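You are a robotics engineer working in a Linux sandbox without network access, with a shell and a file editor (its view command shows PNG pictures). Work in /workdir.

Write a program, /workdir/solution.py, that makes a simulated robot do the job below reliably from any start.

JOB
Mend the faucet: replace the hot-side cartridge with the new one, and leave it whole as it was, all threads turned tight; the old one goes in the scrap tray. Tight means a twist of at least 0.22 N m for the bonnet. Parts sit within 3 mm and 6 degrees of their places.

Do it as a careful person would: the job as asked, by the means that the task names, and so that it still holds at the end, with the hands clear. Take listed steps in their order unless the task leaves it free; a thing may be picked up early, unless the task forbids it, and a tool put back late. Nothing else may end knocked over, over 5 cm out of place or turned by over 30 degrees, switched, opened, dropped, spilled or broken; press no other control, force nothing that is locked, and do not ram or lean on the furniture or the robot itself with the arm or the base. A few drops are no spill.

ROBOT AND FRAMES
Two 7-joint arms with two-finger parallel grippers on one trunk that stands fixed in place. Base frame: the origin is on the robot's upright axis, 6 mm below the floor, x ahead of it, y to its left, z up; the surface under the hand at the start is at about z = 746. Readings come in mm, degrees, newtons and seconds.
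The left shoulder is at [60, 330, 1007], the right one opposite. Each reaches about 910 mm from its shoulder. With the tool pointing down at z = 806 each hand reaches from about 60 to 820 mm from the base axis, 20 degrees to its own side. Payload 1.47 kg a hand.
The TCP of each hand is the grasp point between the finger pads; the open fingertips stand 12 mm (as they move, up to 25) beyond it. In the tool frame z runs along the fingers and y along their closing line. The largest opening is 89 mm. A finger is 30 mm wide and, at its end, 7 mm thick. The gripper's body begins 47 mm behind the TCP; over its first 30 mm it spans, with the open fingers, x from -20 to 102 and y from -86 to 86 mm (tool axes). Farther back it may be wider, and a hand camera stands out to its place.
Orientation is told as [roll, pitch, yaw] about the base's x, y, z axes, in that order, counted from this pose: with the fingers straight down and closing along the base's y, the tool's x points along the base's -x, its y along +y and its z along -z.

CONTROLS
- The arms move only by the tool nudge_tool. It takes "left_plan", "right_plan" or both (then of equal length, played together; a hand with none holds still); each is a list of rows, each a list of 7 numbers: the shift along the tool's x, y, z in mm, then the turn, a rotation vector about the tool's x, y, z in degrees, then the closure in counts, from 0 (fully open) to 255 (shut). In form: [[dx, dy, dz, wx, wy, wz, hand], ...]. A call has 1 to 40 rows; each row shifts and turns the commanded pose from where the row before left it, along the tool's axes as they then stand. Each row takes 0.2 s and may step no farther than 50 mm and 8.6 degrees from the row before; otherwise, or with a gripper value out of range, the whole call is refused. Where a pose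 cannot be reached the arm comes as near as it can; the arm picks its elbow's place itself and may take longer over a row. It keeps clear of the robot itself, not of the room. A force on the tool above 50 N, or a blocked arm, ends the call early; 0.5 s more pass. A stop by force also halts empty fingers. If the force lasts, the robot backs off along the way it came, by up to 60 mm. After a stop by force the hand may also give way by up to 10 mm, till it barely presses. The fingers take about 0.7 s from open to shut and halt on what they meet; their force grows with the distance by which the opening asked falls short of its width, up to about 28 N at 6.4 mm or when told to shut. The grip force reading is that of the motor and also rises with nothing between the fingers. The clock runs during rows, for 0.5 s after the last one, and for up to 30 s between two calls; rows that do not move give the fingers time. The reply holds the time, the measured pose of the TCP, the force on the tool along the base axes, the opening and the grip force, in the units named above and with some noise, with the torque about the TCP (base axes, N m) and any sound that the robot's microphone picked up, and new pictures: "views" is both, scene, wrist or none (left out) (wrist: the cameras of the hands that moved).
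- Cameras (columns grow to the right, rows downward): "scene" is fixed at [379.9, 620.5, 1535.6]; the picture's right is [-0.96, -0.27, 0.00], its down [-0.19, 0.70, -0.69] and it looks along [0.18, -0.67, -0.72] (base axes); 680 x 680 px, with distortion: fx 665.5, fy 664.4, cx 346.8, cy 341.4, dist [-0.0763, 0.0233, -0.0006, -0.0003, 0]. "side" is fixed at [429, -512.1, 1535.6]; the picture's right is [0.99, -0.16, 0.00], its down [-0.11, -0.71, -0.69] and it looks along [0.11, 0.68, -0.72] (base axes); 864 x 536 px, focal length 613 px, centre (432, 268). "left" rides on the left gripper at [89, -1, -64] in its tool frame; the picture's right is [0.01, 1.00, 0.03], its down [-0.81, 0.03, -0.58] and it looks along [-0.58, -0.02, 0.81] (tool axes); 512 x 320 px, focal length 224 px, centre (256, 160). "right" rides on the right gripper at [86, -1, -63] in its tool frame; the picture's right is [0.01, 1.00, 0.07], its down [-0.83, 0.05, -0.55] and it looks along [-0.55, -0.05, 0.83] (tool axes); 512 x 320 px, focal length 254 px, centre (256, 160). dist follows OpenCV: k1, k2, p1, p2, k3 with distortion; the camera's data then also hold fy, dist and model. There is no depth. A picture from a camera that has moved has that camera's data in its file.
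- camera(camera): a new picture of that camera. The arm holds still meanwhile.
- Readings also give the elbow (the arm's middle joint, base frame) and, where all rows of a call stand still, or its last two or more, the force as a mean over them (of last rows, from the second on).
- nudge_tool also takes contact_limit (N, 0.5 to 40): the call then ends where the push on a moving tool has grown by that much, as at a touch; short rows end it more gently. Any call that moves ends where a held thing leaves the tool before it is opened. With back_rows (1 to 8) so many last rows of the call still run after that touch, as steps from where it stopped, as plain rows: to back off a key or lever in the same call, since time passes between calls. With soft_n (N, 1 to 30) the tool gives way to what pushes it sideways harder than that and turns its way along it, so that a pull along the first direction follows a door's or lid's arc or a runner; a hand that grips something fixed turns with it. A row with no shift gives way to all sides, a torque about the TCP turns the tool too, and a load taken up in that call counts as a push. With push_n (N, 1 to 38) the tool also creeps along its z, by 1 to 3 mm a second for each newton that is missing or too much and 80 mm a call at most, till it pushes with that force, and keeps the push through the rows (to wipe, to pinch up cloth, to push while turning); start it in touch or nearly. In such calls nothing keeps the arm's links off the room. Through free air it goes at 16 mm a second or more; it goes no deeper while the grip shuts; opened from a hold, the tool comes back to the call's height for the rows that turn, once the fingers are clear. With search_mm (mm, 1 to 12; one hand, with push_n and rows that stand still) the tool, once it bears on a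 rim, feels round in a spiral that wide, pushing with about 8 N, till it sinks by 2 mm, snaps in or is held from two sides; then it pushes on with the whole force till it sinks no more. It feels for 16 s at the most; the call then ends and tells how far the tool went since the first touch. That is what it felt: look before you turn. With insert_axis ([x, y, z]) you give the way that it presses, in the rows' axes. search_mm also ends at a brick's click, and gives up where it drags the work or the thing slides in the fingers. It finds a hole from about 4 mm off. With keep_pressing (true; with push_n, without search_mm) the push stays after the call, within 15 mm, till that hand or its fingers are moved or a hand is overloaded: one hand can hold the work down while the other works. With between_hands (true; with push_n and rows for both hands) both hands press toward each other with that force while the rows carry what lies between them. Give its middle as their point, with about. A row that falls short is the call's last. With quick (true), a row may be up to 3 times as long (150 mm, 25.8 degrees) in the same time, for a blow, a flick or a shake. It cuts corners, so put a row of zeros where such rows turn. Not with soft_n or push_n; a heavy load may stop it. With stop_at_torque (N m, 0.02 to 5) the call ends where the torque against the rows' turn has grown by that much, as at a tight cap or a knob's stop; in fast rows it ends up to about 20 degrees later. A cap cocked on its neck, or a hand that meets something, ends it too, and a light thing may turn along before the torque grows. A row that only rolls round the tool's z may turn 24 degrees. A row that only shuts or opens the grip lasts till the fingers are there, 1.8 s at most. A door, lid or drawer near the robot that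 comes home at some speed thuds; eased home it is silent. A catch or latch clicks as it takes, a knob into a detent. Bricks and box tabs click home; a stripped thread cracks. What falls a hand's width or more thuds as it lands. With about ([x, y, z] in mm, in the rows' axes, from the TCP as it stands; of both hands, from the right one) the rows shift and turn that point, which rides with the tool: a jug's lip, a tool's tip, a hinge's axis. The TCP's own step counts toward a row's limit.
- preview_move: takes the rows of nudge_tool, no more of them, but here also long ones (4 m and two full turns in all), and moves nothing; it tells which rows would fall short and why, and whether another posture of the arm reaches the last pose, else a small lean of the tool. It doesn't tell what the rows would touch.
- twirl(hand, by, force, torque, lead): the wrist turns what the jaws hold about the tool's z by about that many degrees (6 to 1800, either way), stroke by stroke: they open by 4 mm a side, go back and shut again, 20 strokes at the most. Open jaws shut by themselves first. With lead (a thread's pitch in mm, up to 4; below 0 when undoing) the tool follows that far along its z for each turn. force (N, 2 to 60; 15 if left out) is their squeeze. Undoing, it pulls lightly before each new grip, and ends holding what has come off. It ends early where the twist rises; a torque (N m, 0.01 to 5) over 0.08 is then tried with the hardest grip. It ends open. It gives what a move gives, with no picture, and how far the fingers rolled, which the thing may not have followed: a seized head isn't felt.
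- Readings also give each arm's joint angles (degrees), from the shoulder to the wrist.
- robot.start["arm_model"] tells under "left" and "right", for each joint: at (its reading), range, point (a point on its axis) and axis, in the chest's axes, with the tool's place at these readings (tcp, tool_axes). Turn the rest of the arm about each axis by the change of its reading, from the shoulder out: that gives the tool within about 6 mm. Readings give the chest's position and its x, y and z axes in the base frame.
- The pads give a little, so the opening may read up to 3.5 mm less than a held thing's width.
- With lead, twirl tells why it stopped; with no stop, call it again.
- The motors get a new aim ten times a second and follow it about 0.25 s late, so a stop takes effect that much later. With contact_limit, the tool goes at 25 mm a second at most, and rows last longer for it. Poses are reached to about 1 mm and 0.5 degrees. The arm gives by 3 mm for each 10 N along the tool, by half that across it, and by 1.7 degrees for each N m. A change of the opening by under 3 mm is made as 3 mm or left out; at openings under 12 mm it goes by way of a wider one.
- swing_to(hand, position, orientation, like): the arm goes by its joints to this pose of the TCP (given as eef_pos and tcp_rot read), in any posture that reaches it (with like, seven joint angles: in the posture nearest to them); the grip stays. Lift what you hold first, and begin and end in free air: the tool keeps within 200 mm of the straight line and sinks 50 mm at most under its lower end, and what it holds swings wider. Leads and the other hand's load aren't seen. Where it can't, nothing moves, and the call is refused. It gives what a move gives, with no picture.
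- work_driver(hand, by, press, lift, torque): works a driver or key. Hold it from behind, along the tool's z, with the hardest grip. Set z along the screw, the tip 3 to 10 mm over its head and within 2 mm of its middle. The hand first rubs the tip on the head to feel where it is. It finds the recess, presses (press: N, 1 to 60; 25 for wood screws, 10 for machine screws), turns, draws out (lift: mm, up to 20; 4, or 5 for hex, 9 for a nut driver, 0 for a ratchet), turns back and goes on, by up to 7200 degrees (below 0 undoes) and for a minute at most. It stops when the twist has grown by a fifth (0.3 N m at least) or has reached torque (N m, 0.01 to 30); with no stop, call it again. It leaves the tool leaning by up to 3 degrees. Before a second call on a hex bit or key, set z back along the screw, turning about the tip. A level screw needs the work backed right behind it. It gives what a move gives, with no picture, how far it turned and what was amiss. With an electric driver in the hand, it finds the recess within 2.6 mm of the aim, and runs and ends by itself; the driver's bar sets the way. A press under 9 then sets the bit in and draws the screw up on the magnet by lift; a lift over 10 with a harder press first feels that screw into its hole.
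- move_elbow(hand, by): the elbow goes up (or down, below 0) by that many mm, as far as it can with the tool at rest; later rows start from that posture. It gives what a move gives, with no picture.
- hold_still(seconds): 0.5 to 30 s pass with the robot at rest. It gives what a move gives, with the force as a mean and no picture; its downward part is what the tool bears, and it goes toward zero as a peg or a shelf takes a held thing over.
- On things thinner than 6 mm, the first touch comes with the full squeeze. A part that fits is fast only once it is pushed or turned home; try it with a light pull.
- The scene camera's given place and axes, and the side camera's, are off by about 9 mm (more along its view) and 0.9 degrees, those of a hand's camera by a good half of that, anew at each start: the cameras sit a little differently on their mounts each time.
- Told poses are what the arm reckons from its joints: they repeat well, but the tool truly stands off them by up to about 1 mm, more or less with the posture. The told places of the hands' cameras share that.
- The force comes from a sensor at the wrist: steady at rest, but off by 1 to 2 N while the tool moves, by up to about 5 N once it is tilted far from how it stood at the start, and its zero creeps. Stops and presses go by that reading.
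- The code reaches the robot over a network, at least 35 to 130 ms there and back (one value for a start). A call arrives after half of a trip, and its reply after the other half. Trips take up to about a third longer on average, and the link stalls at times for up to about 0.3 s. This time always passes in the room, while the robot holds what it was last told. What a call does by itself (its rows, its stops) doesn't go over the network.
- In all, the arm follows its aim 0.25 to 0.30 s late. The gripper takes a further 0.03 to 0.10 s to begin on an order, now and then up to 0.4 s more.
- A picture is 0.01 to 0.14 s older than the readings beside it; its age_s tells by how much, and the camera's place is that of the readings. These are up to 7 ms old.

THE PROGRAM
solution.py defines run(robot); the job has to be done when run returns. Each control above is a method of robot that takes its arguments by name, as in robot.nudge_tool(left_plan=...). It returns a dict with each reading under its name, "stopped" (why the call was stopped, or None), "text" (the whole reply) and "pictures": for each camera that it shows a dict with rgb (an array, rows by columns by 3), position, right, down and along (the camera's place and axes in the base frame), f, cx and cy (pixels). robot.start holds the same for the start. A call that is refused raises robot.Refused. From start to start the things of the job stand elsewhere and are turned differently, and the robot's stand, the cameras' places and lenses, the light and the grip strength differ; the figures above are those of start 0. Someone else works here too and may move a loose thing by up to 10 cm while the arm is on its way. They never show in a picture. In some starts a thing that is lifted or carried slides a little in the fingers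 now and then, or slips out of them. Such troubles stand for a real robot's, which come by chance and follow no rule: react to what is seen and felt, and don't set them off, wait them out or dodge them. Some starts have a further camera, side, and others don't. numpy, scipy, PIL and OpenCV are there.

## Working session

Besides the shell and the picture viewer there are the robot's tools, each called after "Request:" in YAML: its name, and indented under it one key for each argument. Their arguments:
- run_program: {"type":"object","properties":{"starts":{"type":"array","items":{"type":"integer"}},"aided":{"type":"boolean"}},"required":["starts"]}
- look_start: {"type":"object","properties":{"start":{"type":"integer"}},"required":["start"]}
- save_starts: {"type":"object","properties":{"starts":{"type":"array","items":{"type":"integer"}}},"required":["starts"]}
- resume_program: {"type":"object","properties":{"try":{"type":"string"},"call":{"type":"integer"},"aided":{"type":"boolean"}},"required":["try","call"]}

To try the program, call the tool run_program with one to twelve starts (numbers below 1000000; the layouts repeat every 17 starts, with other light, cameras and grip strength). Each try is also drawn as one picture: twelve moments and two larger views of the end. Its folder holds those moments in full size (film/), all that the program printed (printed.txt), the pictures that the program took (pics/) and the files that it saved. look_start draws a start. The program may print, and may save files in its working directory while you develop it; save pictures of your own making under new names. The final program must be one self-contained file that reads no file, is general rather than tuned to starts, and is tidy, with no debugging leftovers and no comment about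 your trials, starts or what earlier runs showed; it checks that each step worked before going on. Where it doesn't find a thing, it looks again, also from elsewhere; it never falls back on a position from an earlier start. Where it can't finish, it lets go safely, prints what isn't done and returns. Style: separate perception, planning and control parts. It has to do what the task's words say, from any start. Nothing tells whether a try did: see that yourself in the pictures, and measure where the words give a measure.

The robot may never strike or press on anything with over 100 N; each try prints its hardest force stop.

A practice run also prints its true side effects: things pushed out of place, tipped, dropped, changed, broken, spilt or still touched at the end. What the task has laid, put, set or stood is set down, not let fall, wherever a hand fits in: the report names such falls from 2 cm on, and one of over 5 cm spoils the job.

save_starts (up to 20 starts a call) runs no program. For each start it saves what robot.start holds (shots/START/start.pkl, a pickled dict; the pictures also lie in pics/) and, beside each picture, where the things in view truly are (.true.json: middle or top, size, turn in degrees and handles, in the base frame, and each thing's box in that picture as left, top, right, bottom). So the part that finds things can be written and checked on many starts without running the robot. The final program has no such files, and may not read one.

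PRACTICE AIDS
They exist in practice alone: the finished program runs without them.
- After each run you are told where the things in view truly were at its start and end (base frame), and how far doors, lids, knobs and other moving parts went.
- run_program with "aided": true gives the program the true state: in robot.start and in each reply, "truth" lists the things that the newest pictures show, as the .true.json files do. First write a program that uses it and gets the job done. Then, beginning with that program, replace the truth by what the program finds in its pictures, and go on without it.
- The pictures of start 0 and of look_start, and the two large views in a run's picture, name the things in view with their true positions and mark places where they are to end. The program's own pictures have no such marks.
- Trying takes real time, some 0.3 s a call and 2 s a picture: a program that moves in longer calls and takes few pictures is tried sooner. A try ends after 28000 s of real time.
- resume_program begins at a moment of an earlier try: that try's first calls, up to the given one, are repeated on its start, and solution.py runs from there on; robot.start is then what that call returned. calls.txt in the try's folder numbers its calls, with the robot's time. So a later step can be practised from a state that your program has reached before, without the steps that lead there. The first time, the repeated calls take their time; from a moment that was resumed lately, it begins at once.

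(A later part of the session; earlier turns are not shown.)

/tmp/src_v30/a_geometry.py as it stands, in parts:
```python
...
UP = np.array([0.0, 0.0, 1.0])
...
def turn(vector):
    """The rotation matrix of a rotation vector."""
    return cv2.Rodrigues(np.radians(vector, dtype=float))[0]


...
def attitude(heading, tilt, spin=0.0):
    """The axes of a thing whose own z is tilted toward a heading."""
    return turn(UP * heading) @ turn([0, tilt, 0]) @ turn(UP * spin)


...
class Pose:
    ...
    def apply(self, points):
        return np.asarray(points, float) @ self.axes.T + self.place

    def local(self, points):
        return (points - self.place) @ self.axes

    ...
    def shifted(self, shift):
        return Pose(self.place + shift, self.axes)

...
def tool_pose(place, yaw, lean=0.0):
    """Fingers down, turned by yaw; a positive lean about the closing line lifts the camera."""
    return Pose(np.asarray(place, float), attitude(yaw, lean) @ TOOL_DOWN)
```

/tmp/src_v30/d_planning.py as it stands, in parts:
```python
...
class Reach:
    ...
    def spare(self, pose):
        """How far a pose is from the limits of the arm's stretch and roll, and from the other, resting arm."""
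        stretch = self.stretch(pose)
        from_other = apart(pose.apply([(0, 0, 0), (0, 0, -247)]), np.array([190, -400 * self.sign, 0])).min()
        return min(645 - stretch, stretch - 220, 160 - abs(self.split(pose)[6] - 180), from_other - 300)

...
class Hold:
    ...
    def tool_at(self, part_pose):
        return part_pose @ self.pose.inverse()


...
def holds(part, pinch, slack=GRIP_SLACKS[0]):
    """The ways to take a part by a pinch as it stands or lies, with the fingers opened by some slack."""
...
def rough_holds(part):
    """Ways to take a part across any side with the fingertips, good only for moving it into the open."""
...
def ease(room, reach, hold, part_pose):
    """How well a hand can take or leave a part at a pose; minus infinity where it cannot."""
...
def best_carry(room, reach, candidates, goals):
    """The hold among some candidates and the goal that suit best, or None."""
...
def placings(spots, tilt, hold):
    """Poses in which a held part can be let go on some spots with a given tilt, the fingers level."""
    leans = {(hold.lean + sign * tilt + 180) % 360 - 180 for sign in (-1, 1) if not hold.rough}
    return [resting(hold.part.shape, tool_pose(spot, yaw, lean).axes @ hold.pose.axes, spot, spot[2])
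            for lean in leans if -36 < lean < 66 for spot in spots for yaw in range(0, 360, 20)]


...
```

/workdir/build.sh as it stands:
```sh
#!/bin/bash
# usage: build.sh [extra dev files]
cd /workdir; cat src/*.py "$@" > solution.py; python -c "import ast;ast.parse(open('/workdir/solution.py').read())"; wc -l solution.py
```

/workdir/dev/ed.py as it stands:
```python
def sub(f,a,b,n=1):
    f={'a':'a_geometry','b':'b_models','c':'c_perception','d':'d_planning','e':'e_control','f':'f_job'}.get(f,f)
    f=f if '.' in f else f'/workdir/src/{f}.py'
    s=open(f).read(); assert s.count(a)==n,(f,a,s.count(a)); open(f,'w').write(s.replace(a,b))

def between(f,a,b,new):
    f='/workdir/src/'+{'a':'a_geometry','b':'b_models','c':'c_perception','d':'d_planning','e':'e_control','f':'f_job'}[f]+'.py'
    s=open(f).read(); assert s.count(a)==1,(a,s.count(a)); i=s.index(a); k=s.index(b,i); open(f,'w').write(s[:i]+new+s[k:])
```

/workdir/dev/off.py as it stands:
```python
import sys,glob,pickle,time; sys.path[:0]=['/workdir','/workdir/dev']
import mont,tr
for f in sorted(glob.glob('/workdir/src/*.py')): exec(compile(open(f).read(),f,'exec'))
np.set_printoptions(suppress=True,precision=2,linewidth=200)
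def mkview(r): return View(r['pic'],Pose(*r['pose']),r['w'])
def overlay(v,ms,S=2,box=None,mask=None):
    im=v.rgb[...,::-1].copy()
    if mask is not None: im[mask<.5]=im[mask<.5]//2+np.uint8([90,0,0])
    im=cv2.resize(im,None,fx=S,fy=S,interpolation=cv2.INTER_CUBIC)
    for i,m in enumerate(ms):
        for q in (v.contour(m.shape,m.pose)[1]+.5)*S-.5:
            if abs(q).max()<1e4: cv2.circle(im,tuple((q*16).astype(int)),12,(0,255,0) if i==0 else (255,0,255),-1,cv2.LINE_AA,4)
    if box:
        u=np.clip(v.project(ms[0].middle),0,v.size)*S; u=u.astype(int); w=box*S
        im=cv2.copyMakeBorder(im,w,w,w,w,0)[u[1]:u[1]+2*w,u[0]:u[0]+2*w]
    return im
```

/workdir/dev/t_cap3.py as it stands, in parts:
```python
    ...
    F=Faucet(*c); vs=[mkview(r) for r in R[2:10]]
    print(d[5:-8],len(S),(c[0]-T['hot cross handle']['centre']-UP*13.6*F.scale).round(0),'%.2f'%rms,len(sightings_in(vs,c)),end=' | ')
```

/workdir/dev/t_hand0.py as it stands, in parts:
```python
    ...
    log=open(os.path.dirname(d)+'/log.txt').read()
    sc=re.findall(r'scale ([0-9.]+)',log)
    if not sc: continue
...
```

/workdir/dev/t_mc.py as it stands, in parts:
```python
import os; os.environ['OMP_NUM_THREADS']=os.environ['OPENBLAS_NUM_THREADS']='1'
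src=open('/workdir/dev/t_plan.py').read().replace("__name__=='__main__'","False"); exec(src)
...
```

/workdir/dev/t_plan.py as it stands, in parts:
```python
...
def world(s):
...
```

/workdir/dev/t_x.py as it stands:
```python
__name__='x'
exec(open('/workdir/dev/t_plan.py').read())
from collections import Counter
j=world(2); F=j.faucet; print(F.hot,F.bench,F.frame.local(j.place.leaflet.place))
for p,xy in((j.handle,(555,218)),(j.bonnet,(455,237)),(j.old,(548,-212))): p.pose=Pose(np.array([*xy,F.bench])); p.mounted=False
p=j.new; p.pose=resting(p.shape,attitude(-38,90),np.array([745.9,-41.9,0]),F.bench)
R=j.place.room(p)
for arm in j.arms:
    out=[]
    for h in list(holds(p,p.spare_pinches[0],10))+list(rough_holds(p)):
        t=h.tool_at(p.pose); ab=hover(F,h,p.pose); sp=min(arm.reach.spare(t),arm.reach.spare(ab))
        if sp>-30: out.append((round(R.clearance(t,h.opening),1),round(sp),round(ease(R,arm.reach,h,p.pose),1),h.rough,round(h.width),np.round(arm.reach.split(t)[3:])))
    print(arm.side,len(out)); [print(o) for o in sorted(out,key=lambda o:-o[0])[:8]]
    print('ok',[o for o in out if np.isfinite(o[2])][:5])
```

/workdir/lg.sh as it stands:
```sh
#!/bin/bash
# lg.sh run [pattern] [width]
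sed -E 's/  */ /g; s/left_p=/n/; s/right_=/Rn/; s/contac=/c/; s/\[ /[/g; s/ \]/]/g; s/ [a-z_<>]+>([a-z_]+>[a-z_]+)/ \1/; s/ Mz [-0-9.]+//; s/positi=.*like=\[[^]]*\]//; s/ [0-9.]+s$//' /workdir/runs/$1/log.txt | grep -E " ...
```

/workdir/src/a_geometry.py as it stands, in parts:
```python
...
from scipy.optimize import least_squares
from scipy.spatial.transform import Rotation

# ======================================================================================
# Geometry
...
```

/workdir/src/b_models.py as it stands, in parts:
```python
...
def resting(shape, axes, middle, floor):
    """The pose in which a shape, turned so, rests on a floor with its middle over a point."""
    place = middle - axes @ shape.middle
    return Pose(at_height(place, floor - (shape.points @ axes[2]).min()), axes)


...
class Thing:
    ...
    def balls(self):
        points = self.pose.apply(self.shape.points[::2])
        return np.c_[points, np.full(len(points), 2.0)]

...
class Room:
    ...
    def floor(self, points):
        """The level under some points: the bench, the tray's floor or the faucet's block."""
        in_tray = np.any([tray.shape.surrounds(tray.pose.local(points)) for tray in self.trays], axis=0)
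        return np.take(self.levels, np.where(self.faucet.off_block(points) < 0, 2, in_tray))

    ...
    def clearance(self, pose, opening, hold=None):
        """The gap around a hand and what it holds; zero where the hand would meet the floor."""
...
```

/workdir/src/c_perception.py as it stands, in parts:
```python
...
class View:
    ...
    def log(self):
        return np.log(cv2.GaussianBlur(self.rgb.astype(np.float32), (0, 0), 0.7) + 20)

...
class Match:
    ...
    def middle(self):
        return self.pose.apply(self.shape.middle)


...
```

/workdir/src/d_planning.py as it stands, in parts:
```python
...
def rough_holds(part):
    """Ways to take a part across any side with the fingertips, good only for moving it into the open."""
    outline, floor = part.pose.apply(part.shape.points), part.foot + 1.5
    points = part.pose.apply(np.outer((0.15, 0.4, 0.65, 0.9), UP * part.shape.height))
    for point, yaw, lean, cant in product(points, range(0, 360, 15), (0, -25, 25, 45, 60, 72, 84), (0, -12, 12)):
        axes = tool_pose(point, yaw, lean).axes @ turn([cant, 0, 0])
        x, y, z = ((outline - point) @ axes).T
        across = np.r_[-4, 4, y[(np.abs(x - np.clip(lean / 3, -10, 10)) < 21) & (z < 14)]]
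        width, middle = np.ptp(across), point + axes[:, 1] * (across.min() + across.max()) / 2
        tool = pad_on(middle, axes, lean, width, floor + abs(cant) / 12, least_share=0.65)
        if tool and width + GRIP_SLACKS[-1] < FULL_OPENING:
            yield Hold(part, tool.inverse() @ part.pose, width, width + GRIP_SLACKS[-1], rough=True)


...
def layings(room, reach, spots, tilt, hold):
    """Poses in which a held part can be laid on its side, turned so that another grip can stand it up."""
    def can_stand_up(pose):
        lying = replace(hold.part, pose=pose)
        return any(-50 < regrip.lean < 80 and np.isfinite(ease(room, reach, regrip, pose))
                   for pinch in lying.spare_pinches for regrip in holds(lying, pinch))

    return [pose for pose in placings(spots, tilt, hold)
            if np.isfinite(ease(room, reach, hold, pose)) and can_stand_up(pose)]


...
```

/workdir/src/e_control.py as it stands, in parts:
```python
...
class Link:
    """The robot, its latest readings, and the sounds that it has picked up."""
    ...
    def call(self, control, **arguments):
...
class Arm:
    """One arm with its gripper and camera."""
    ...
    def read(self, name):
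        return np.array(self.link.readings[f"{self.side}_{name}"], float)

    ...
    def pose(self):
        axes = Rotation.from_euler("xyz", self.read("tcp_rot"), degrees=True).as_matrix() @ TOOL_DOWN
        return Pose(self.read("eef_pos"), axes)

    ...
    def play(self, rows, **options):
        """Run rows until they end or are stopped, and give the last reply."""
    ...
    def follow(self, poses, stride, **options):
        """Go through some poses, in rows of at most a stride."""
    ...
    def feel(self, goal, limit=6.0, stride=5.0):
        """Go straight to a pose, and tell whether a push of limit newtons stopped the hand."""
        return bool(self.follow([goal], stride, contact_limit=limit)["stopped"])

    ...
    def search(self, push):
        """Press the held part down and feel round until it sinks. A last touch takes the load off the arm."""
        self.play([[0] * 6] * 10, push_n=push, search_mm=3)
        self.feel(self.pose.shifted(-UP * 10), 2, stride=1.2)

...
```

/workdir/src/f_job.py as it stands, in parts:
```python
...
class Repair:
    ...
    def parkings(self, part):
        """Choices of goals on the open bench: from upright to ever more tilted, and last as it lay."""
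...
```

```bash
cd /workdir && cat dev/t_b.py; ./lg.sh 034_start1006 . 170 | awk '/^#226 /{f=1} /^#249 /{f=0} f' | grep -vE ' pic |set_open' | tail -22;  ./lg.sh 034_start1006 . 170 | awk '/^#412 /{f=1} /^#424 /{f=0} f' | grep -vE ' pic |set_open'
```

```text
src=open('/workdir/dev/t_plan.py').read().replace("__name__=='__main__'","False"); exec(src)
for s,tilt in ((1,180),(2,180),(1,137),(1,90),(2,90)):
  for hd in (0,100,200):
    j=world(s); p=j.bonnet; p.mounted=False; j.place.things.remove(j.new); p.pose=resting(p.shape,attitude(hd,tilt),np.array([475,134,0.]),j.faucet.bench); j.place.arms=j.arms[:1]
    show(j,f'{tilt}',p,j.parkings(p))
  print()
#228 t694 travel>sweep n8 [650.3 346.2 939.5] [0.1 0.3 -159.8] F [-0.6 -0.3 -0.2] w 68.5 j-41,5
#231 t699 travel>sweep n17 [587.6 237.7 939.4] [-0.1 0.1 99.8] F [-0.5 -0.3 0.] w 88.8 j-23,-74
 * find_resting bonnet [570.2 328.5 753.9] tilt90 yaw20 s0.43 b0.77 | [96. 290.5 751.7] tilt137 yaw122 s0.28 b-0.13 | [449.4 -102.8 751.7] tilt137 yaw-59 s0.27 b0.25
#233 t706 travel>sweep n9 [571.1 325. 837.1] [0.5 -0.1 100.4] F [-0.7 -0.5 -0.1] w 88.8 j-27,-87
#235 t711 travel>sweep n19 [573.8 329.9 836.8] [0.1 0.4 -160.3] F [-0.7 -0.4 0.1] w 88.8 j-37,6
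 * find_resting bonnet [570.3 329. 753.8] tilt90 yaw20 s0.45 b0.93 | [563.2 302.8 754.] tilt90 yaw-94 s0.12 b0.92
#238 t724 travel>sweep n6 [564.2 327. 842.2] [-0.2 -0.2 -160.3] F [-0.6 -0.4 0.1] w 68.9 j-39,7
 * refine [570.6 328.8 753.8] tilt90 yaw-161 s0.39 d[0. 0. -0.]
 * refine [570.7 328.8 753.8] tilt90 yaw-162 s0.39 d[0.1 0. -0.]
 * confirm bonnet True [570.7 328.8 753.8] tilt90 yaw-162 s0.39
#240 t729 slide>feel n19 c5 [566.3 328. 758.2] [0.3 -0.1 -160.8] F [-0.9 -0.5 0.] w 68.9 j-33,0
 * refine [570.3 329.2 753.8] tilt90 yaw19 s0.54 d[-0.3 0.3 0.]
#243 t734 slide>feel n19 c12 [565.8 327.8 842.3] [0.3 -0.1 -160.8] F [-0.6 -0.5 -1.5] w 42.0 j-39,6
 T ('bonne', [570, 328, 838], 109, 90)
#244 t737 travel>sweep n3 [565.6 313.2 844.3] [-0.2 4.2 -160.] F [-0.7 -0.6 -1.6] w 42.0 j-40,12
 T ('bonne', [570, 314, 840], 111, 86)
 * fit_in_hand [569.9 314.8 840.4] tilt86 yaw27 s0.53 d[-0. 0.1 0.2]
#246 t741 set_down>feel n16 c4 [568.9 315.5 773.9] [-0.1 3.7 -160.] F [-0.7 -0.6 -1.7] w 42.0 j-34,4
 T ('bonne', [573, 316, 770], 111, 86)
#247 t744 set_down>feel n31 c3.5 [569.5 315.1 759.] [-0.1 3.6 -160.] F [-1. -0.5 -0.4] w 42.0 j-32,3 TOUCH 13 
 T ('bonne', [573, 316, 755], 111, 86)
 T ('bonne', [574, 316, 754], 110, 90)
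#413 t1189 travel>sweep n33 [504.4 224.5 832.5] [27.9 56.8 63.3] F [-0.6 -0.8 -0.3] w 68.9 j5,-135
 * refine [453. 197.9 754.] tilt90 yaw-141 s0.42 d[-0.1 0. -0.]
 * refine [453. 197.9 754.] tilt90 yaw-141 s0.42 d[-0.1 0. -0.]
 * confirm bonnet True [453. 197.9 754.] tilt90 yaw-141 s0.42
#415 t1193 slide>feel n18 c5 [457. 196. 768.7] [28.1 56.8 63.4] F [-0.4 -0.8 -0.1] w 68.9 j4,-139
 T ('bonne', [453, 198, 754], 129, 90)
 * refine [453.2 198.3 754.] tilt90 yaw-141 s0.35 d[0.2 0.3 -0.]
#418 t1199 slide>feel n19 c12 [505.4 226.4 832.5] [28. 56.8 63.4] F [-0.1 -0.7 -1.6] w 43.7 j5,-135
 T ('bonne', [501, 228, 817], 129, 90)
#419 t1204 travel>sweep n17 [370.6 137.7 844.9] [0. -14.9 40.] F [-0.2 -0.6 -2.] w 43.7 j18,-87
 T ('bonne', [382, 147, 839], -172, 15)
 * fit_in_hand [381.6 147.1 839.6] tilt15 yaw24 s0.44 d[-0. -0. 0.2]
#421 t1208 set_down>feel n16 c4 [382.9 148.1 774.9] [0.1 -15.2 40.] F [-0.3 -0.5 -1.8] w 43.7 j16,-72
 T ('bonne', [395, 157, 769], -172, 15)
#422 t1210 set_down>feel n31 c3.5 [382.9 147.6 761.9] [0.1 -15.3 39.9] F [-0.3 -1. -0.5] w 43.7 j15,-68 TOUCH 11 
 T ('bonne', [394, 157, 756], -172, 14)
 T ('bonne', [393, 155, 751], -169, 0)
```

```bash
cd /workdir && time python dev/t_mc.py 100 2; cp my/m.png my/mc_old.png
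```

```text
('bonnet', 0, '1') 1; ('bonnet', 0, 'None') 4; ('bonnet', 90, '0') 1; ('bonnet', 90, '1') 1; ('bonnet', 90, 'None') 3; ('bonnet', 137, '1') 2; ('bonnet', 137, 'None') 4; ('bonnet', 180, '0') 3; ('bonnet', 180, '1') 2; ('bonnet', 180, 'None') 4; ('handle', 0, 'None') 1; ('handle', 39, '1') 1; ('handle', 39, 'None') 2; ('handle', 42, '0') 1; ('handle', 42, '1') 1; ('handle', 42, 'None') 5; ('handle', 51, '1') 4; ('handle', 51, 'None') 4; ('handle', 180, '0') 1; ('handle', 180, 'None') 5; ('new', 90, '0') 5; ('new', 90, '1') 13; ('new', 90, 'None') 32; max t 2.2300097942352295
real	0m51.317s
user	1m39.610s
sys	0m0.490s
```

View /workdir/my/mc_old.png

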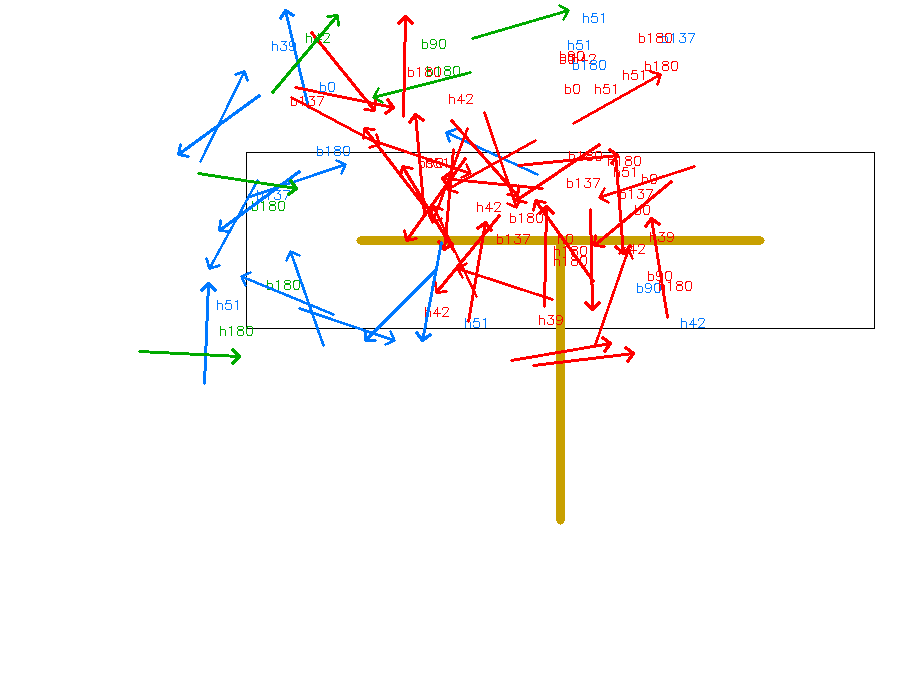

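```bash
cd /workdir && python - <<'EOF'
exec(open('dev/ed.py').read())
between('d','    points = part.pose.apply(np.outer((0.15','        x, y, z = ((outline','''    for share, yaw, lean, cant in qmc.scale(qmc.Halton(4, scramble=False).random(12000),
                                            (0.1, 0, -40, -20), (0.95, 360, 88, 20)):
        point = part.pose.apply(UP * share * part.shape.height)
        axes = tool_pose(point, yaw, lean).axes @ turn([cant, 0, 0])
''')
sub('a','from scipy.spatial.transform import Rotation\n','from scipy.spatial.transform import Rotation\nfrom scipy.stats import qmc\n')
between('d','        return any(-50 < regrip.lean','    return [pose for pose in placings','''        return any(np.isfinite(ease(room, reach, regrip, goal))
                   for pinch in lying.spare_pinches for regrip in holds(lying, pinch)
                   if -52 < regrip.lean < 82 and np.isfinite(ease(room, reach, regrip, pose))
                   for goal in placings(spots[:1], 15, regrip))

''')
EOF
time python dev/t_mc.py 100 2
```

```text
('bonnet', 0, '1') 1; ('bonnet', 0, 'None') 4; ('bonnet', 90, '0') 1; ('bonnet', 90, '1') 2; ('bonnet', 90, 'None') 2; ('bonnet', 137, '1') 3; ('bonnet', 137, 'None') 3; ('bonnet', 180, '0') 3; ('bonnet', 180, '1') 3; ('bonnet', 180, 'None') 3; ('handle', 0, 'None') 1; ('handle', 39, '1') 1; ('handle', 39, 'None') 2; ('handle', 42, '0') 1; ('handle', 42, '1') 3; ('handle', 42, 'None') 3; ('handle', 51, '1') 4; ('handle', 51, 'None') 4; ('handle', 180, '0') 1; ('handle', 180, '1') 1; ('handle', 180, 'None') 4; ('new', 90, '0') 5; ('new', 90, '1') 14; ('new', 90, '9') 1; ('new', 90, 'None') 30; max t 7.970047235488892
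real	3m22.783s
user	6m35.214s
sys	0m0.611s
```

```bash
cd /workdir && cat > dev/t_mc3.py <<'EOF'
import os; os.environ['OMP_NUM_THREADS']=os.environ['OPENBLAS_NUM_THREADS']='1'
src=open('/workdir/dev/t_plan.py').read().replace("__name__=='__main__'","False"); exec(src)
from multiprocessing import Pool
def case(i):
    rng=np.random.default_rng(i); s=int(rng.integers(17)); j=world(s); F=j.faucet
    part=[j.new,j.new,j.bonnet,j.handle][i%4]; j.place.things=[part,j.tray]+([j.old] if part is not j.new else []); part.mounted=False
    room=j.place.room(part)
    while True:
        p=F.frame.apply([rng.uniform(-60,110),rng.uniform(-60,190),0]); t,sp=part.rests[rng.integers(len(part.rests))]
        if part is j.new: t=90
        part.pose=resting(part.shape,attitude(rng.uniform(0,360),t,sp),p,room.floor(p)); q=part.pose.apply(part.shape.points)
        if (q[:,2]>room.floor(q)-.1).all() and (np.linalg.norm(q[::5,None]-room.balls[:,:3],axis=2)-room.balls[:,3]).min()>-2 and (j.place.leaflet.local(q)[:,0]<3).all(): break
    return s,j,part,room
def one(i):
    s,j,part,room=case(i); F=j.faucet; out=[]
    H=list(rough_holds(part)); goals=j.parkings(part)[-1]
    for arm in j.arms:
        a=[h for h in H if arm.reach.spare(h.tool_at(part.pose))>=0]
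        b=[h for h in a if room.clearance(h.tool_at(part.pose),h.opening)>=3]
        c=[h for h in b[:300] if np.isfinite(ease(room,arm.reach,h,part.pose))]
        d=best_carry(room,arm.reach,c,goals) is not None
        out.append((len(a),len(b),len(c),int(d)))
        if d: break
    return i,s,part.name,round(part.pose.tilt),F.frame.local(part.middle).astype(int),int(part.middle[0]),len(H),out
if __name__=='__main__':
    for r in Pool(2).imap(one,range(int(sys.argv[1]))):
        if not r[-1][0][3]: print(*r)
EOF
python dev/t_mc3.py 60
```

```text
0 14 new 90 [-14 -49  35] 655 5913 [(2466, 28, 1, 0), (3577, 28, 6, 0)]
1 8 new 90 [-6 45 32] 684 4933 [(2717, 0, 0, 0), (1739, 0, 0, 0)]
4 12 new 90 [43 34 36] 710 6137 [(3078, 0, 0, 0), (1798, 0, 0, 0)]
6 7 bonnet 137 [-1 32 41] 649 9398 [(5522, 0, 0, 0), (4937, 0, 0, 0)]
7 16 handle 180 [-12   3  40] 642 6767 [(4451, 2, 0, 0), (3030, 0, 0, 0)]
12 10 new 90 [ 0 -2 36] 698 6130 [(2310, 7, 0, 0), (2950, 7, 0, 0)]
14 2 bonnet 137 [26 -2 41] 681 9350 [(4401, 0, 0, 0), (4570, 0, 0, 0)]
15 15 handle 180 [ 37 -23  36] 684 6232 [(2899, 0, 0, 0), (3001, 0, 0, 0)]
16 9 new 90 [ 13 -36  35] 688 5971 [(3773, 0, 0, 0), (839, 0, 0, 0)]
18 15 bonnet 137 [ 20 -29  42] 668 9485 [(4648, 0, 0, 0), (5085, 0, 0, 0)]
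19 10 handle 42 [14 42 42] 708 10048 [(4227, 0, 0, 0), (3891, 0, 0, 0)]
20 15 new 90 [ 18 -29  34] 666 5414 [(2724, 5, 0, 0), (2904, 5, 0, 0)]
23 0 handle 39 [  0 -44  43] 641 10049 [(6665, 0, 0, 0), (4611, 0, 0, 0)]
24 6 new 90 [35 82 37] 710 6451 [(2766, 0, 0, 0), (2367, 0, 0, 0)]
25 8 new 90 [-59 -11  10] 638 4971 [(2845, 0, 0, 0), (2785, 0, 0, 0)]
26 14 bonnet 90 [-20 -43  45] 650 11912 [(5369, 24, 0, 0), (7676, 24, 1, 0)]
27 0 handle 42 [ -6 -29  43] 635 10139 [(6971, 3, 0, 0), (4507, 3, 0, 0)]
29 15 new 90 [-56   0  10] 590 5452 [(3541, 0, 0, 0), (3440, 0, 0, 0)]
30 1 bonnet 0 [ 12 -36  45] 697 8996 [(4161, 0, 0, 0), (3648, 0, 0, 0)]
31 9 handle 39 [-42  11  42] 636 9888 [(7517, 36, 10, 0), (1099, 0, 0, 0)]
32 14 new 90 [37 34 35] 711 5894 [(2378, 0, 0, 0), (2258, 0, 0, 0)]
33 14 new 90 [40 29 35] 714 5905 [(2298, 0, 0, 0), (2359, 0, 0, 0)]
34 1 bonnet 0 [88  0 19] 775 8996 [(2599, 0, 0, 0), (1548, 0, 0, 0)]
37 2 new 90 [-5 52 33] 650 5169 [(3069, 0, 0, 0), (2480, 0, 0, 0)]
39 16 handle 51 [ 31 -26  43] 684 10192 [(5406, 0, 0, 0), (4055, 0, 0, 0)]
41 11 new 90 [ 70 -28  10] 714 5638 [(1781, 0, 0, 0), (2520, 9, 7, 1)]
43 8 handle 180 [39 -3 35] 736 6030 [(2188, 0, 0, 0), (1795, 0, 0, 0)]
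46 8 bonnet 180 [ 98 -38  16] 798 7847 [(1347, 0, 0, 0), (1383, 0, 0, 0)]
47 1 handle 42 [68 56 18] 758 10348 [(4084, 0, 0, 0), (1422, 0, 0, 0)]
48 2 new 90 [41 68 33] 698 5195 [(2679, 0, 0, 0), (1803, 0, 0, 0)]
51 6 handle 180 [-7  3 40] 658 6672 [(3067, 0, 0, 0), (3994, 0, 0, 0)]
52 16 new 90 [37 69 37] 695 6620 [(3842, 6, 0, 0), (1556, 0, 0, 0)]
54 5 bonnet 0 [ 28 -40  43] 731 8761 [(3247, 0, 0, 0), (2756, 0, 0, 0)]
59 13 handle 51 [ 80 -30  16] 771 9753 [(2377, 0, 0, 0), (2259, 0, 0, 0)]
```

```bash
cd /workdir && python dev/t_x.py | grep -A0 ok | cut -c1-200; python dev/t_b.py; ./lg.sh 034_start1008 'fit_on_axis|adjust' 200; ./lg.sh 034_start1008 . 260 | awk '/STEP press/{f=1} f' | grep -vE ' pic |set_open' | sed -E 's/ j-?[0-9]+,-?[0-9]+//' | head -42
```

```text
ok [(np.float64(7.2), 6, np.float64(0.4), True, 34, array([-28.,  -9.,   0., 135.])), (np.float64(5.0), 16, np.float64(0.2), True, 32, array([-29., -12.,   0., 136.])), (np.float64(5.4), 4, np.float64
--
ok [(np.float64(3.7), 5, np.float64(1.2), True, 24, array([  1.,  -6.,   0., 252.]))]
180 l l-172 t135 gap25/33 37s | 180 l l-172 t135 gap26/64 40s | 180 l l-172 t135 gap23/135 41s | 
180 l l-164 t135 gap30/76 12s | 180 l l-164 t135 gap37/64 12s | 180 l l-164 t135 gap43/74 12s | 
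137 l l138 t86 gap27/72 15s | 137 l l106 t86 gap38/103 22s | 137 l l-105 t86 gap35/104 18s | 
90 l l90 t86 gap20/40 28s | 90 l l-30 t15 gap55/29 1s | 90 l l-30 t15 gap29/27 1s | 
90 l l90 t86 gap50/81 25s | 90 l l-30 t15 gap74/30 2s | 90 l l-30 t15 gap70/62 2s | 
 * adjust n=[0, 0, 1, 1, 0, 1] [703.2 163.1 927.5 701.1 -43.4 927.5] mount [0.1 0.5 3.6] [-0.1 -0.1 0.3] rms 0.07
 * adjust n=[0, 0, 1, 1, 0, 1, 0, 0, 0] [703.2 163.5 927.7 701.2 -43.7 927.5] mount [0.3 0.2 3.1] [-0.2 -0.2 0.4] rms 0.17
 * adjust n=[0, 0, 1, 1, 0, 1, 0, 0, 0] [703.3 163.5 927.3 701.2 -43.6 927.3] mount [0.2 -0. 3.2] [-0.2 -0.2 0.4] rms 0.17
 * fit_on_axis handle [703.3 163.7 913.5] tilt0 yaw-1 s0.46 d[-0. 0.2 0.2]
 * fit_on_axis bonnet [703.3 163.4 876.9] tilt0 yaw-0 s0.47 d[0. -0.1 0.8]
 * fit_on_axis handle [703.2 163.6 913.3] tilt0 yaw-1 s0.44 d[-0.1 0.1 0.1]
STEP press the handle on
#148 t589 travel>sweep n14 [502.6 299.6 818.] [0.2 0.3 100.2] F [0.3 0.2 -0.1] w 84.0
 * refine [503.3 299.9 765.3] tilt0 yaw10 s0.56 d[0. 0. -0.]
 * refine [503.3 299.9 765.3] tilt0 yaw10 s0.56 d[0. 0. -0.]
 * confirm handle True [503.3 299.9 765.3] tilt0 yaw10 s0.56
#150 t592 slide>feel n10 c5 [504.3 299.9 774.] [0. -0.1 100.2] F [0.5 0. 0.3] w 84.0
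 T ('hot c', [504, 301, 764], -80, 0)
 * refine [503.6 299.7 765.4] tilt0 yaw11 s0.37 d[0.3 -0.2 -0.]
#153 t597 slide>feel n11 c12 [503.8 299.3 818.8] [0. -0.1 100.2] F [0.3 0.1 -0.9] w 58.8
 T ('hot c', [504, 300, 809], -80, 0)
#154 t601 travel>sweep n16 [703.1 162.8 967.2] [0.2 0. 88.8] F [0.2 0.2 -1.] w 58.8
 T ('hot c', [704, 164, 957], -91, 0)
 * fit_in_hand [702.4 162.8 958.3] tilt0 yaw-1 s0.35 d[0.1 0. -0.]
#156 t603 insert>feel n6 c4 [704.4 164.2 944.1] [-0.2 0.1 88.8] F [0.6 0. -0.9] w 58.8
 T ('hot c', [705, 165, 934], -91, 1)
#157 t605 insert>feel n17 c4 [704.3 163.3 935.5] [-0.3 -0.4 88.7] F [0.7 -0.1 -0.8] w 58.8 TOUCH 7 (
 T ('hot c', [705, 164, 925], -91, 1)
#158 t613 insert>search n10 push_n=12 search=3 [702.8 162.9 932.5] [-2.3 -0.5 88.7] F [0.4 0.3 0.4] w 58.8 the left tool went since the first touch: [-1.3, -0.7, -2.9] stopped in row 10 (left hand): it sank and bears again, or is held from two sides; t
 T ('hot c', [704, 164, 922], -91, 3)
#159 t614 search>feel n10 c2 [702.8 162.9 932.5] [-2.3 -0.5 88.7] F [0.6 0.2 0.5] w 58.8 TOUCH 3 (
#160 t617 slide>feel n8 c40 [702.9 162.3 966.3] [-2.3 -0.5 88.7] F [0.4 0.2 -0.8] w 58.8
 T ('hot c', [704, 163, 956], -91, 3)
#161 t618 travel>sweep n3 [704. 163.2 967.4] [-0.1 -0.1 88.7] F [0.5 0.2 -1.] w 58.8
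 T ('hot c', [705, 164, 957], -91, 1)
 T ('hot c', [705, 164, 957], -91, 0)
 * fit_in_hand [703.4 163.2 958.7] tilt0 yaw-1 s0.41 d[0.1 0. 0.2]
#163 t620 insert>feel n6 c4 [703.7 164.4 943.1] [-0.1 -0.1 88.7] F [0.4 0.1 -1.] w 58.8
 T ('hot c', [704, 165, 933], -91, 0)
#164 t622 insert>feel n16 c4 [704.3 164. 935.5] [-0.1 -0.1 88.7] F [0.6 -0.2 0.5] w 58.8 TOUCH 8 (
 T ('hot c', [705, 165, 925], -91, 1)
#165 t630 insert>search n10 push_n=12 search=3 [703. 164. 933.3] [-1.9 0.1 88.9] F [0.8 0. 0.8] w 58.8 the left tool went since the first touch: [-1.1, 0.0, -2.1] stopped in row 10 (left hand): it sank and bears again, or is held from two sides; the co
 T ('hot c', [704, 165, 923], -91, 2)
#166 t631 search>feel n10 c2 [703. 164. 933.3] [-1.9 0.1 88.9] F [0.9 0.1 0.5] w 58.8 TOUCH 3 (
#167 t633 slide>feel n8 c40 [703.7 163.6 966.1] [-1.9 0.1 88.9] F [0.5 0.2 -0.8] w 58.8
 T ('hot c', [705, 165, 956], -91, 2)
#168 t634 travel>sweep n3 [703.6 163.3 967.1] [0. 0.1 88.9] F [0.4 0.2 -1.] w 58.8
 T ('hot c', [704, 164, 957], -91, 1)
 T ('hot c', [704, 165, 957], -91, 1)
 * fit_in_hand [703.1 163.3 958.8] tilt0 yaw-1 s0.31 d[0.1 0. 0.4]
#170 t636 insert>feel n6 c4 [703.4 163.9 943.1] [-0.1 -0.4 88.9] F [0.4 0.2 -0.8] w 58.8
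 T ('hot c', [704, 165, 933], -91, 0)
#171 t639 insert>feel n16 c4 [704.1 164.3 929.2] [0.1 0.1 88.4] F [0.3 0.1 0.4] w 58.8 TOUCH 10 
```

```bash
cd /workdir && ./lg.sh 034_start1008 . 260 | awk '/^#171 /{f=1} f' | grep -vE ' pic |set_open|refine|travel>|slide>|search>feel' | sed -E 's/ j-?[0-9]+,-?[0-9]+//; s/stopped in row.*hand\): //; s/the left tool went since the first touch/went/; s/ w 58.8//' | grep -A1 -E 'insert>|TROUBLE|fit_in' | grep -v '^--' | cut -c1-170 | head -70; grep -h -A3 'insert>search' runs/0[23]*/log.txt | grep -c 'insert>search'
```

```text
#171 t639 insert>feel n16 c4 [704.1 164.3 929.2] [0.1 0.1 88.4] F [0.3 0.1 0.4] TOUCH 10 
 T ('hot c', [704, 165, 919], -91, 1)
#172 t646 insert>search n10 push_n=12 search=3 [703.7 164.3 929.] [-0.6 0.2 87.9] F [0. 0.3 1.4] went: [-0.4, 0.0, -0.3] it sank and bears again, or is held from two side
 T ('hot c', [704, 165, 919], -92, 1)
TROUBLE the handle does not go onto its seat
#175 t651 recover>feel n3 c40 [703.2 164.6 972.] [-0.6 0.2 87.9] F [0.3 0.1 -0.8] w 59.2
 * fit_in_hand [582.8 300.1 807.5] tilt0 yaw11 s0.39 d[0. 0. -2.8]
#178 t657 set_down>feel n7 c4 [582.2 299.8 790.6] [-0.1 0. 100.1] F [0.3 0. -0.8] w 59.2
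 * fit_in_hand [704. 163.1 958.7] tilt1 yaw-1 s0.51 d[0. 0. 0.3]
#190 t678 insert>feel n6 c4 [702.7 163.6 941.8] [-0.3 -0.2 89.6] F [0.4 -0.1 -0.7]
 T ('hot c', [703, 165, 932], -90, 0)
#191 t680 insert>feel n16 c4 [703.1 163.7 934.9] [-0.3 -0.2 89.6] F [0.5 -0.1 0.7] TOUCH 7 (
 T ('hot c', [704, 165, 925], -90, 0)
#192 t697 insert>search n10 push_n=12 search=3 [702.8 164.3 930.6] [-1.7 0.5 89.3] F [1.4 -0.2 0.6] went: [-0.4, 0.5, -4.2] it sank and bears again, or is held from two s
 T ('hot c', [704, 165, 921], -91, 2)
 * fit_in_hand [703.4 163.3 958.6] tilt0 yaw-1 s0.48 d[-0. 0. -0.1]
#197 t704 insert>feel n6 c4 [703.3 163.6 941.7] [-0.3 0. 89.3] F [0.5 0. -0.4]
 T ('hot c', [704, 165, 932], -91, 1)
#198 t707 insert>feel n16 c4 [703.3 163.4 934.7] [-0.3 0. 89.3] F [0.4 0. 0.6] TOUCH 7 (
 T ('hot c', [704, 164, 925], -91, 1)
#199 t724 insert>search n10 push_n=12 search=3 [704.2 164.8 929.2] [0.2 0.2 89.5] F [-12.6 3. 10.3] went: [1.3, 1.5, -5.4]
 T ('hot c', [705, 165, 920], -90, 6)
 * fit_in_hand [702.4 163.4 957.5] tilt0 yaw-1 s0.37 d[-0. 0. 0.1]
#204 t731 insert>feel n6 c4 [703.8 164.2 942.7] [-0.2 0.3 89.5] F [0.4 -0.3 -0.6]
 T ('hot c', [704, 164, 934], -90, 6)
#205 t733 insert>feel n17 c4 [703.8 164.7 933.5] [-0.2 0.2 89.5] F [0.7 0.5 0.7] TOUCH 8 (
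 T ('hot c', [704, 165, 925], -90, 6)
#206 t745 insert>search n10 push_n=12 search=3 [703.5 164.7 928.5] [-1.3 -0.1 87.9] F [0.3 0.6 0.8] went: [-0.3, 0.0, -5.1] it sank and bears again, or is held from two s
 T ('hot c', [704, 165, 920], -92, 6)
TROUBLE the handle does not go onto its seat
#209 t750 recover>feel n3 c40 [703.5 164.4 971.7] [-1.3 -0.1 87.9] F [0.4 0. -0.6]
 * fit_in_hand [502.7 300.2 811.1] tilt0 yaw10 s0.33 d[0. 0. 0.]
#212 t757 set_down>feel n8 c4 [501.6 300.4 786.7] [0. 0. 100.] F [0.4 0.2 -0.5]
 * fit_in_hand [702.8 164.8 958.2] tilt0 yaw-0 s0.50 d[0.1 0. 0.3]
#224 t780 insert>feel n6 c4 [704. 164.2 943.4] [-0.1 0.3 88.4] F [0.3 -0.1 -0.5]
 T ('hot c', [705, 165, 933], -91, 0)
#225 t784 insert>feel n17 c4 [703.7 164.2 923.3] [-0.1 0.2 88.4] F [0.2 0. 0.1] TOUCH 13 
 T ('hot c', [704, 165, 913], -91, 0)
49
```

```bash
cd /workdir && cat > dev/x_resume.py <<'EOF'

def run(robot):
    np.set_printoptions(suppress=True, precision=1)
    link = Link(robot); arm = Arm(link, 'left'); arm.asked = 44
    c = tool_pose([703.7, 164.5, 941], 88.8)
    def st(r):
        return f"{arm.pose.place - c.place + UP * 17.7} r{np.array(r['left_tcp_rot'][:2])} F{np.array(r['left_force'])} {'S' if r['stopped'] else ''}{r['text'].partition('heard:')[2][:6].strip()}".replace('  ', ' ')
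    def tilt():
        return [t['tilt'] for t in link.call('camera', camera='left')['truth'] if t['name'] == 'hot cross handle']
    def back(p):
        arm.feel(arm.pose.shifted(UP * (941 - arm.pose.place[2])), 40)
        arm.feel(p); arm.feel(p)
    for off in ((0, 0), (1, 0), (-1, 0), (0, 1), (0, -1), (1.7, 0), (-1.7, 0), (0, 1.7), (0, -1.7)):
        p = c.shifted([*off, 0]); back(p)
        a = st(arm.follow([p.shifted(-UP * 24)], 2, contact_limit=4))
        b = st(arm.follow([p.shifted(-UP * 30)], 1.5, contact_limit=12)) if arm.pose.place[2] > 926 else ''
        print(off, a, '|', b, tilt())
EOF
./build.sh dev/x_resume.py
```

```text
1867 solution.py
```

Request:
resume_program:
  try: "034_start1008"
  call: 156
  aided: true

```text
start 1008: the program ran to its end; ended at 674 s after 54 calls; force stops 0; side effects: tap handle hot is still touched; picture: runs/035_start1008/film.png
truly, at the start (base frame, mm): new cartridge middle [685.0, 257.0, 784.0], turned -17.0 degrees; bonnet middle [704.0, 165.0, 875.0], turned -90.0 degrees; hot cross handle middle [704.0, 165.0, 912.0], turned -90.0 degrees; bonnet middle [703.0, -43.0, 875.0], turned -90.0 degrees; cold cross handle middle [703.0, -43.0, 912.0], turned -90.0 degrees; scrap dish top [597.0, -191.0, 754.0], turned -76.0 degrees; scrap tray middle [597.0, -191.0, 761.0], turned -76.0 degrees
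truly, at the end (base frame, mm): new cartridge middle [704.0, 165.0, 879.0], turned -17.0 degrees; bonnet middle [704.0, 165.0, 875.0], turned -83.0 degrees; hot cross handle middle [704.0, 164.0, 924.0], turned -91.0 degrees; bonnet middle [703.0, -43.0, 875.0], turned -90.0 degrees; cold cross handle middle [703.0, -43.0, 912.0], turned -90.0 degrees; hot-side cartridge middle [600.0, -192.0, 789.0], turned -121.0 degrees; scrap dish top [597.0, -191.0, 754.0], turned -76.0 degrees; faucet leaflet middle [907.0, 100.0, 883.0], turned -73.0 degrees; scrap tray middle [597.0, -191.0, 761.0], turned -76.0 degrees
(0, 0) [ 0.2 -0.6 10.9] r[ 0.2 -0.5] F[0.4 0.1 0.5] S | [ 0.3 -0.5 10.6] r[-0.2 0.2] F[ 1.2 -0.1 0.8] S [1]
(1, 0) [ 0.6 -0.5 12. ] r[0.3 0. ] F[ 0.4 -0.2 0.5] S | [ 0.6 -0.5 12. ] r[0. 0.2] F[ 0.2 -0.2 0.6] S [1]
(-1, 0) [-0.9 -0.5 12.3] r[-0.3 0.4] F[ 1.8 -0.4 -0.8] S | [-0.5 -0.7 11.8] r[ 0.1 -0.2] F[ 1.5 -0.4 -0.6] S [1]
(0, 1) [-0.8 0.6 12.3] r[ 0.4 -0.1] F[ 0.  0.4 -0.2] S | [ 0.2 0. 10.6] r[-0.1 0. ] F[ 0.7 -0.1 0.4] S [4]
(0, -1) [ 0.2 -0.3 12.3] r[0. 0.] F[-0.2 0.4 -2.7] S | [ 0.2 -0.3 12.3] r[-0.1 0. ] F[ 0.1 0.6 -0.1] S [3]
(1.7, 0) [ 0.9 -0.1 14.3] r[0.1 0. ] F[-0.6 0.3 -0.4] S | [ 0.7 0.1 13.9] r[0.1 0. ] F[-0.8 0.5 -0.4] S [3]
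(-1.7, 0) [-1.1 -0.1 12.8] r[-0.5 0.1] F[0.9 0. 0.5] S | [ 0. -0.4 9.5] r[-0.1 0. ] F[ 3.5 -1. -0.1] S [3]
(0, 1.7) [ 0.1 0.6 11.6] r[0. 0.1] F[ 0.1 -2.3 0.8] S | [ 0.  0.8 11.4] r[-0.3 0.1] F[ 0.1 -1.3 0.6] S [4]
(0, -1.7) [-0.1 -0.3 12.1] r[ 0.4 -0.1] F[ 1.2 0.4 -3. ] S | [-0.4 -1.7 11.2] r[-0.4 0.1] F[ 0.9 -0.6 -1. ] S [1]
```

```bash
cd /workdir && python - <<'EOF'
s=open('dev/x_resume.py').read()
i=s.index('    for off in')
s=s[:i]+'''    for yaw in (-24, -21, -18, -15, -12, -9, -6, -3, 0, 3, 6, 9, 12, 15, 18, 21, 24):
        p = tool_pose(c.place, 88.8 + yaw); back(p)
        a = st(arm.follow([p.shifted(-UP * 24)], 2, contact_limit=4))
        print(yaw, a, tilt())
'''
open('dev/x_resume.py','w').write(s)
import glob,re
out=[]
for f in sorted(glob.glob('runs/0[123]*/log.txt')):
    L=open(f).read(); a,_,b=L.partition('STEP press the handle')
    if 'insert>feel' not in b: continue
    y=re.findall(r"'new c', \[.*?\], (-?\d+), (\d+)",a); h=re.findall(r"'hot c', \[\d+, -?\d+, (\d+)\], (-?\d+)",L)
    if not y: continue
    k=[m.end() for m in re.finditer('insert>feel',b)][1]; m=re.search(r"'hot c', \[\d+, -?\d+, (\d+)\], (-?\d+)",b[k:])
    out.append(((int(m[2])-int(y[-1][0]))%180,int(m[1])-int(h[0][0]),y[-1][1],re.findall(r'scale ([0-9.]+)',L)[-1][:4]))
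print(sorted(out))
EOF
./build.sh dev/x_resume.py
```

```text
1866 solution.pyTraceback (most recent call last):
  File "<stdin>", line 16, in <module>
IndexError: list index out of range
```

Request:
resume_program:
  try: "034_start1008"
  call: 156
  aided: true

```text
start 1008: the program ran to its end; ended at 696 s after 85 calls; force stops 0; side effects: tap handle hot is still touched; picture: runs/036_start1008/film.png
truly, at the start (base frame, mm): new cartridge middle [685.0, 257.0, 784.0], turned -17.0 degrees; bonnet middle [704.0, 165.0, 875.0], turned -90.0 degrees; hot cross handle middle [704.0, 165.0, 912.0], turned -90.0 degrees; bonnet middle [703.0, -43.0, 875.0], turned -90.0 degrees; cold cross handle middle [703.0, -43.0, 912.0], turned -90.0 degrees; scrap dish top [597.0, -191.0, 754.0], turned -76.0 degrees; scrap tray middle [597.0, -191.0, 761.0], turned -76.0 degrees
truly, at the end (base frame, mm): new cartridge middle [704.0, 165.0, 879.0], turned -17.0 degrees; bonnet middle [704.0, 165.0, 875.0], turned -83.0 degrees; hot cross handle middle [703.0, 165.0, 924.0], turned -67.0 degrees; bonnet middle [703.0, -43.0, 875.0], turned -90.0 degrees; cold cross handle middle [703.0, -43.0, 912.0], turned -90.0 degrees; hot-side cartridge middle [600.0, -192.0, 789.0], turned -121.0 degrees; scrap dish top [597.0, -191.0, 754.0], turned -76.0 degrees; faucet leaflet middle [907.0, 100.0, 883.0], turned -73.0 degrees; scrap tray middle [597.0, -191.0, 761.0], turned -76.0 degrees
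-24 [ 0.3 -0.4 12. ] r[ 0.1 -0.2] F[ 0.4 -0.1 0.5] S [0]
-21 [ 0.1 -0.4 3. ] r[-0.1 -0.3] F[0. 0.3 0.7] S [0]
-18 [-0.3 -0.5 13.7] r[0.1 0.3] F[-0.5 -0.9 -3. ] S [3]
-15 [-0.3 -0.5 13. ] r[ 0.1 -0.2] F[ 0.4 -0.2 0.3] S [3]
-12 [-0.6 -0.4 13.4] r[-0.4 0. ] F[-0.1 -1. -3.1] S [4]
-9 [-0.9 -0.1 10.6] r[-0.2 0.2] F[0.3 0. 0.5] S [3]
-6 [-0.2 -1. 13.8] r[ 0. -0.1] F[ 0.5 -0.1 0.3] S [3]
-3 [-0.8 -0.1 13.7] r[-0.3 -0.1] F[-0.3 -1.2 -2.6] S [3]
0 [-0.5 -0.1 14.6] r[0.2 0. ] F[-0.8 -0.8 -1.5] S [3]
3 [-0.9 0. 13.8] r[-0.4 0.2] F[ 0.3 -0.4 0.1] S [4]
6 [-0.8 0.1 3.1] r[0.1 0.4] F[ 0.2 -0.3 0.7] S [4]
9 [-0.2 0.2 15.5] r[ 0.1 -0.2] F[-0.7 -0.1 -0.4] S [4]
12 [-0.7 -0.1 13.1] r[-0.1 -0.1] F[ 0.7 -0.1 0.7] S [4]
15 [-0.6 -0.9 15.2] r[ 0.2 -0.2] F[-0.8 0.3 -0.5] S [4]
18 [-0.8 -0.3 13.7] r[-0.3 0.2] F[ 0.1 -0.9 -2.6] S [5]
21 [-0.7 -0.3 12.8] r[0.2 0.2] F[ 0.5 -0.1 1. ] S [4]
24 [-1.7 -0.2 12.5] r[ 0. -0.3] F[0.6 0. 0.5] S [4]
```

```bash
cd /workdir && python - <<'EOF'
s=open('dev/x_resume.py').read()
i=s.index('    for yaw in')
s=s[:i]+'''    W = [[0,0,0,0,0,a] for a in [4]*3+[-4]*6+[4]*6+[-4]*3] + [[0]*6]*2
    ways = dict(twist=lambda p: arm.play(W, push_n=6), softtwist=lambda p: arm.play(W, push_n=6, soft_n=1),
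                twist15=lambda p: arm.play(W, push_n=15), firm=lambda p: arm.follow([p.shifted(-UP * 40)], 1.5, contact_limit=20))
    for name, way in ways.items():
      for off in ((0, 0), (1, 0), (0, -1), (-1, 0.7)):
        p = c.shifted([*off, 0]); back(p)
        a = arm.follow([p.shifted(-UP * 24)], 2, contact_limit=4); z = arm.pose.place[2] - 923.3
        b = st(way(p)) if arm.pose.place[2] > 927 else ''
        print(name, off, '%.1f' % z, '|', b, tilt())
        arm.feel(arm.pose.shifted(-UP * 10), 2, stride=1.2)
'''
open('dev/x_resume.py','w').write(s)
EOF
./build.sh dev/x_resume.py
```

```text
1872 solution.py
```

Request:
resume_program:
  try: "034_start1008"
  call: 156
  aided: true

```text
start 1008: the program ran to its end; ended at 779 s after 108 calls; force stops 0; side effects: tap handle hot is still touched; picture: runs/037_start1008/film.png
truly, at the start (base frame, mm): new cartridge middle [685.0, 257.0, 784.0], turned -17.0 degrees; bonnet middle [704.0, 165.0, 875.0], turned -90.0 degrees; hot cross handle middle [704.0, 165.0, 912.0], turned -90.0 degrees; bonnet middle [703.0, -43.0, 875.0], turned -90.0 degrees; cold cross handle middle [703.0, -43.0, 912.0], turned -90.0 degrees; scrap dish top [597.0, -191.0, 754.0], turned -76.0 degrees; scrap tray middle [597.0, -191.0, 761.0], turned -76.0 degrees
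truly, at the end (base frame, mm): new cartridge middle [704.0, 165.0, 879.0], turned -17.0 degrees; bonnet middle [704.0, 165.0, 875.0], turned -83.0 degrees; hot cross handle middle [704.0, 165.0, 925.0], turned -90.0 degrees; bonnet middle [703.0, -43.0, 875.0], turned -90.0 degrees; cold cross handle middle [703.0, -43.0, 912.0], turned -90.0 degrees; hot-side cartridge middle [600.0, -192.0, 789.0], turned -121.0 degrees; scrap dish top [597.0, -191.0, 754.0], turned -76.0 degrees; faucet leaflet middle [907.0, 100.0, 883.0], turned -73.0 degrees; scrap tray middle [597.0, -191.0, 761.0], turned -76.0 degrees
twist (0, 0) 11.7 | [ 0.2 -0.5 10. ] r[0.1 0. ] F[-1.9 1.  5.5]  [0]
twist (1, 0) 9.6 | [ 0.6 -0.8 8.1] r[-0.4 -0.1] F[-5.3 0.4 4.8]  [1]
twist (0, -1) 0.6 |  [0]
twist (-1, 0.7) 12.0 | [-0.9 -0.3 10.3] r[-0.4 0.3] F[ 0.9 -1.6 4.6]  [1]
softtwist (0, 0) 10.4 | [ 0.4 -0.3 8.6] r[-0.2 0.2] F[-1.3 0.5 5.8]  [1]
softtwist (1, 0) 12.9 | [ 0.1 -0.3 9.1] r[-0.7 -0.1] F[1.4 0. 3.9]  [1]
softtwist (0, -1) 10.8 | [ 0.1 -1.  9.3] r[-0.4 -0.3] F[1.2 0. 4.2]  [1]
softtwist (-1, 0.7) 11.9 | [-0.3 0.1 10.3] r[-0.3 0.1] F[ 1. -0.5 5.1]  [1]
twist15 (0, 0) 10.8 | [ 0.6 -0.6 5. ] r[-0.4 0. ] F[-2.  0.9 14.3]  [1]
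twist15 (1, 0) 15.4 | [ 0.5 -0.6 4.6] r[-0.2 0. ] F[-7.1 0.8 13.2]  [1]
twist15 (0, -1) 13.0 | [ 0.2 -1.3 6.5] r[-0.8 0.2] F[-2.6 0.9 13.1]  [3]
twist15 (-1, 0.7) 7.9 | [-0.2 -1.8 4.2] r[-0.5 0.4] F[-1.3 -0.3 12.7]  [5]
firm (0, 0) 14.3 | [ 0.9 -2.7 -9. ] r[-0.8 0.2] F[-4.1 -0.7 16.9]  [9]
firm (1, 0) 0.9 |  [4]
firm (0, -1) -2.5 |  [4]
firm (-1, 0.7) -1.8 |  [4]
```

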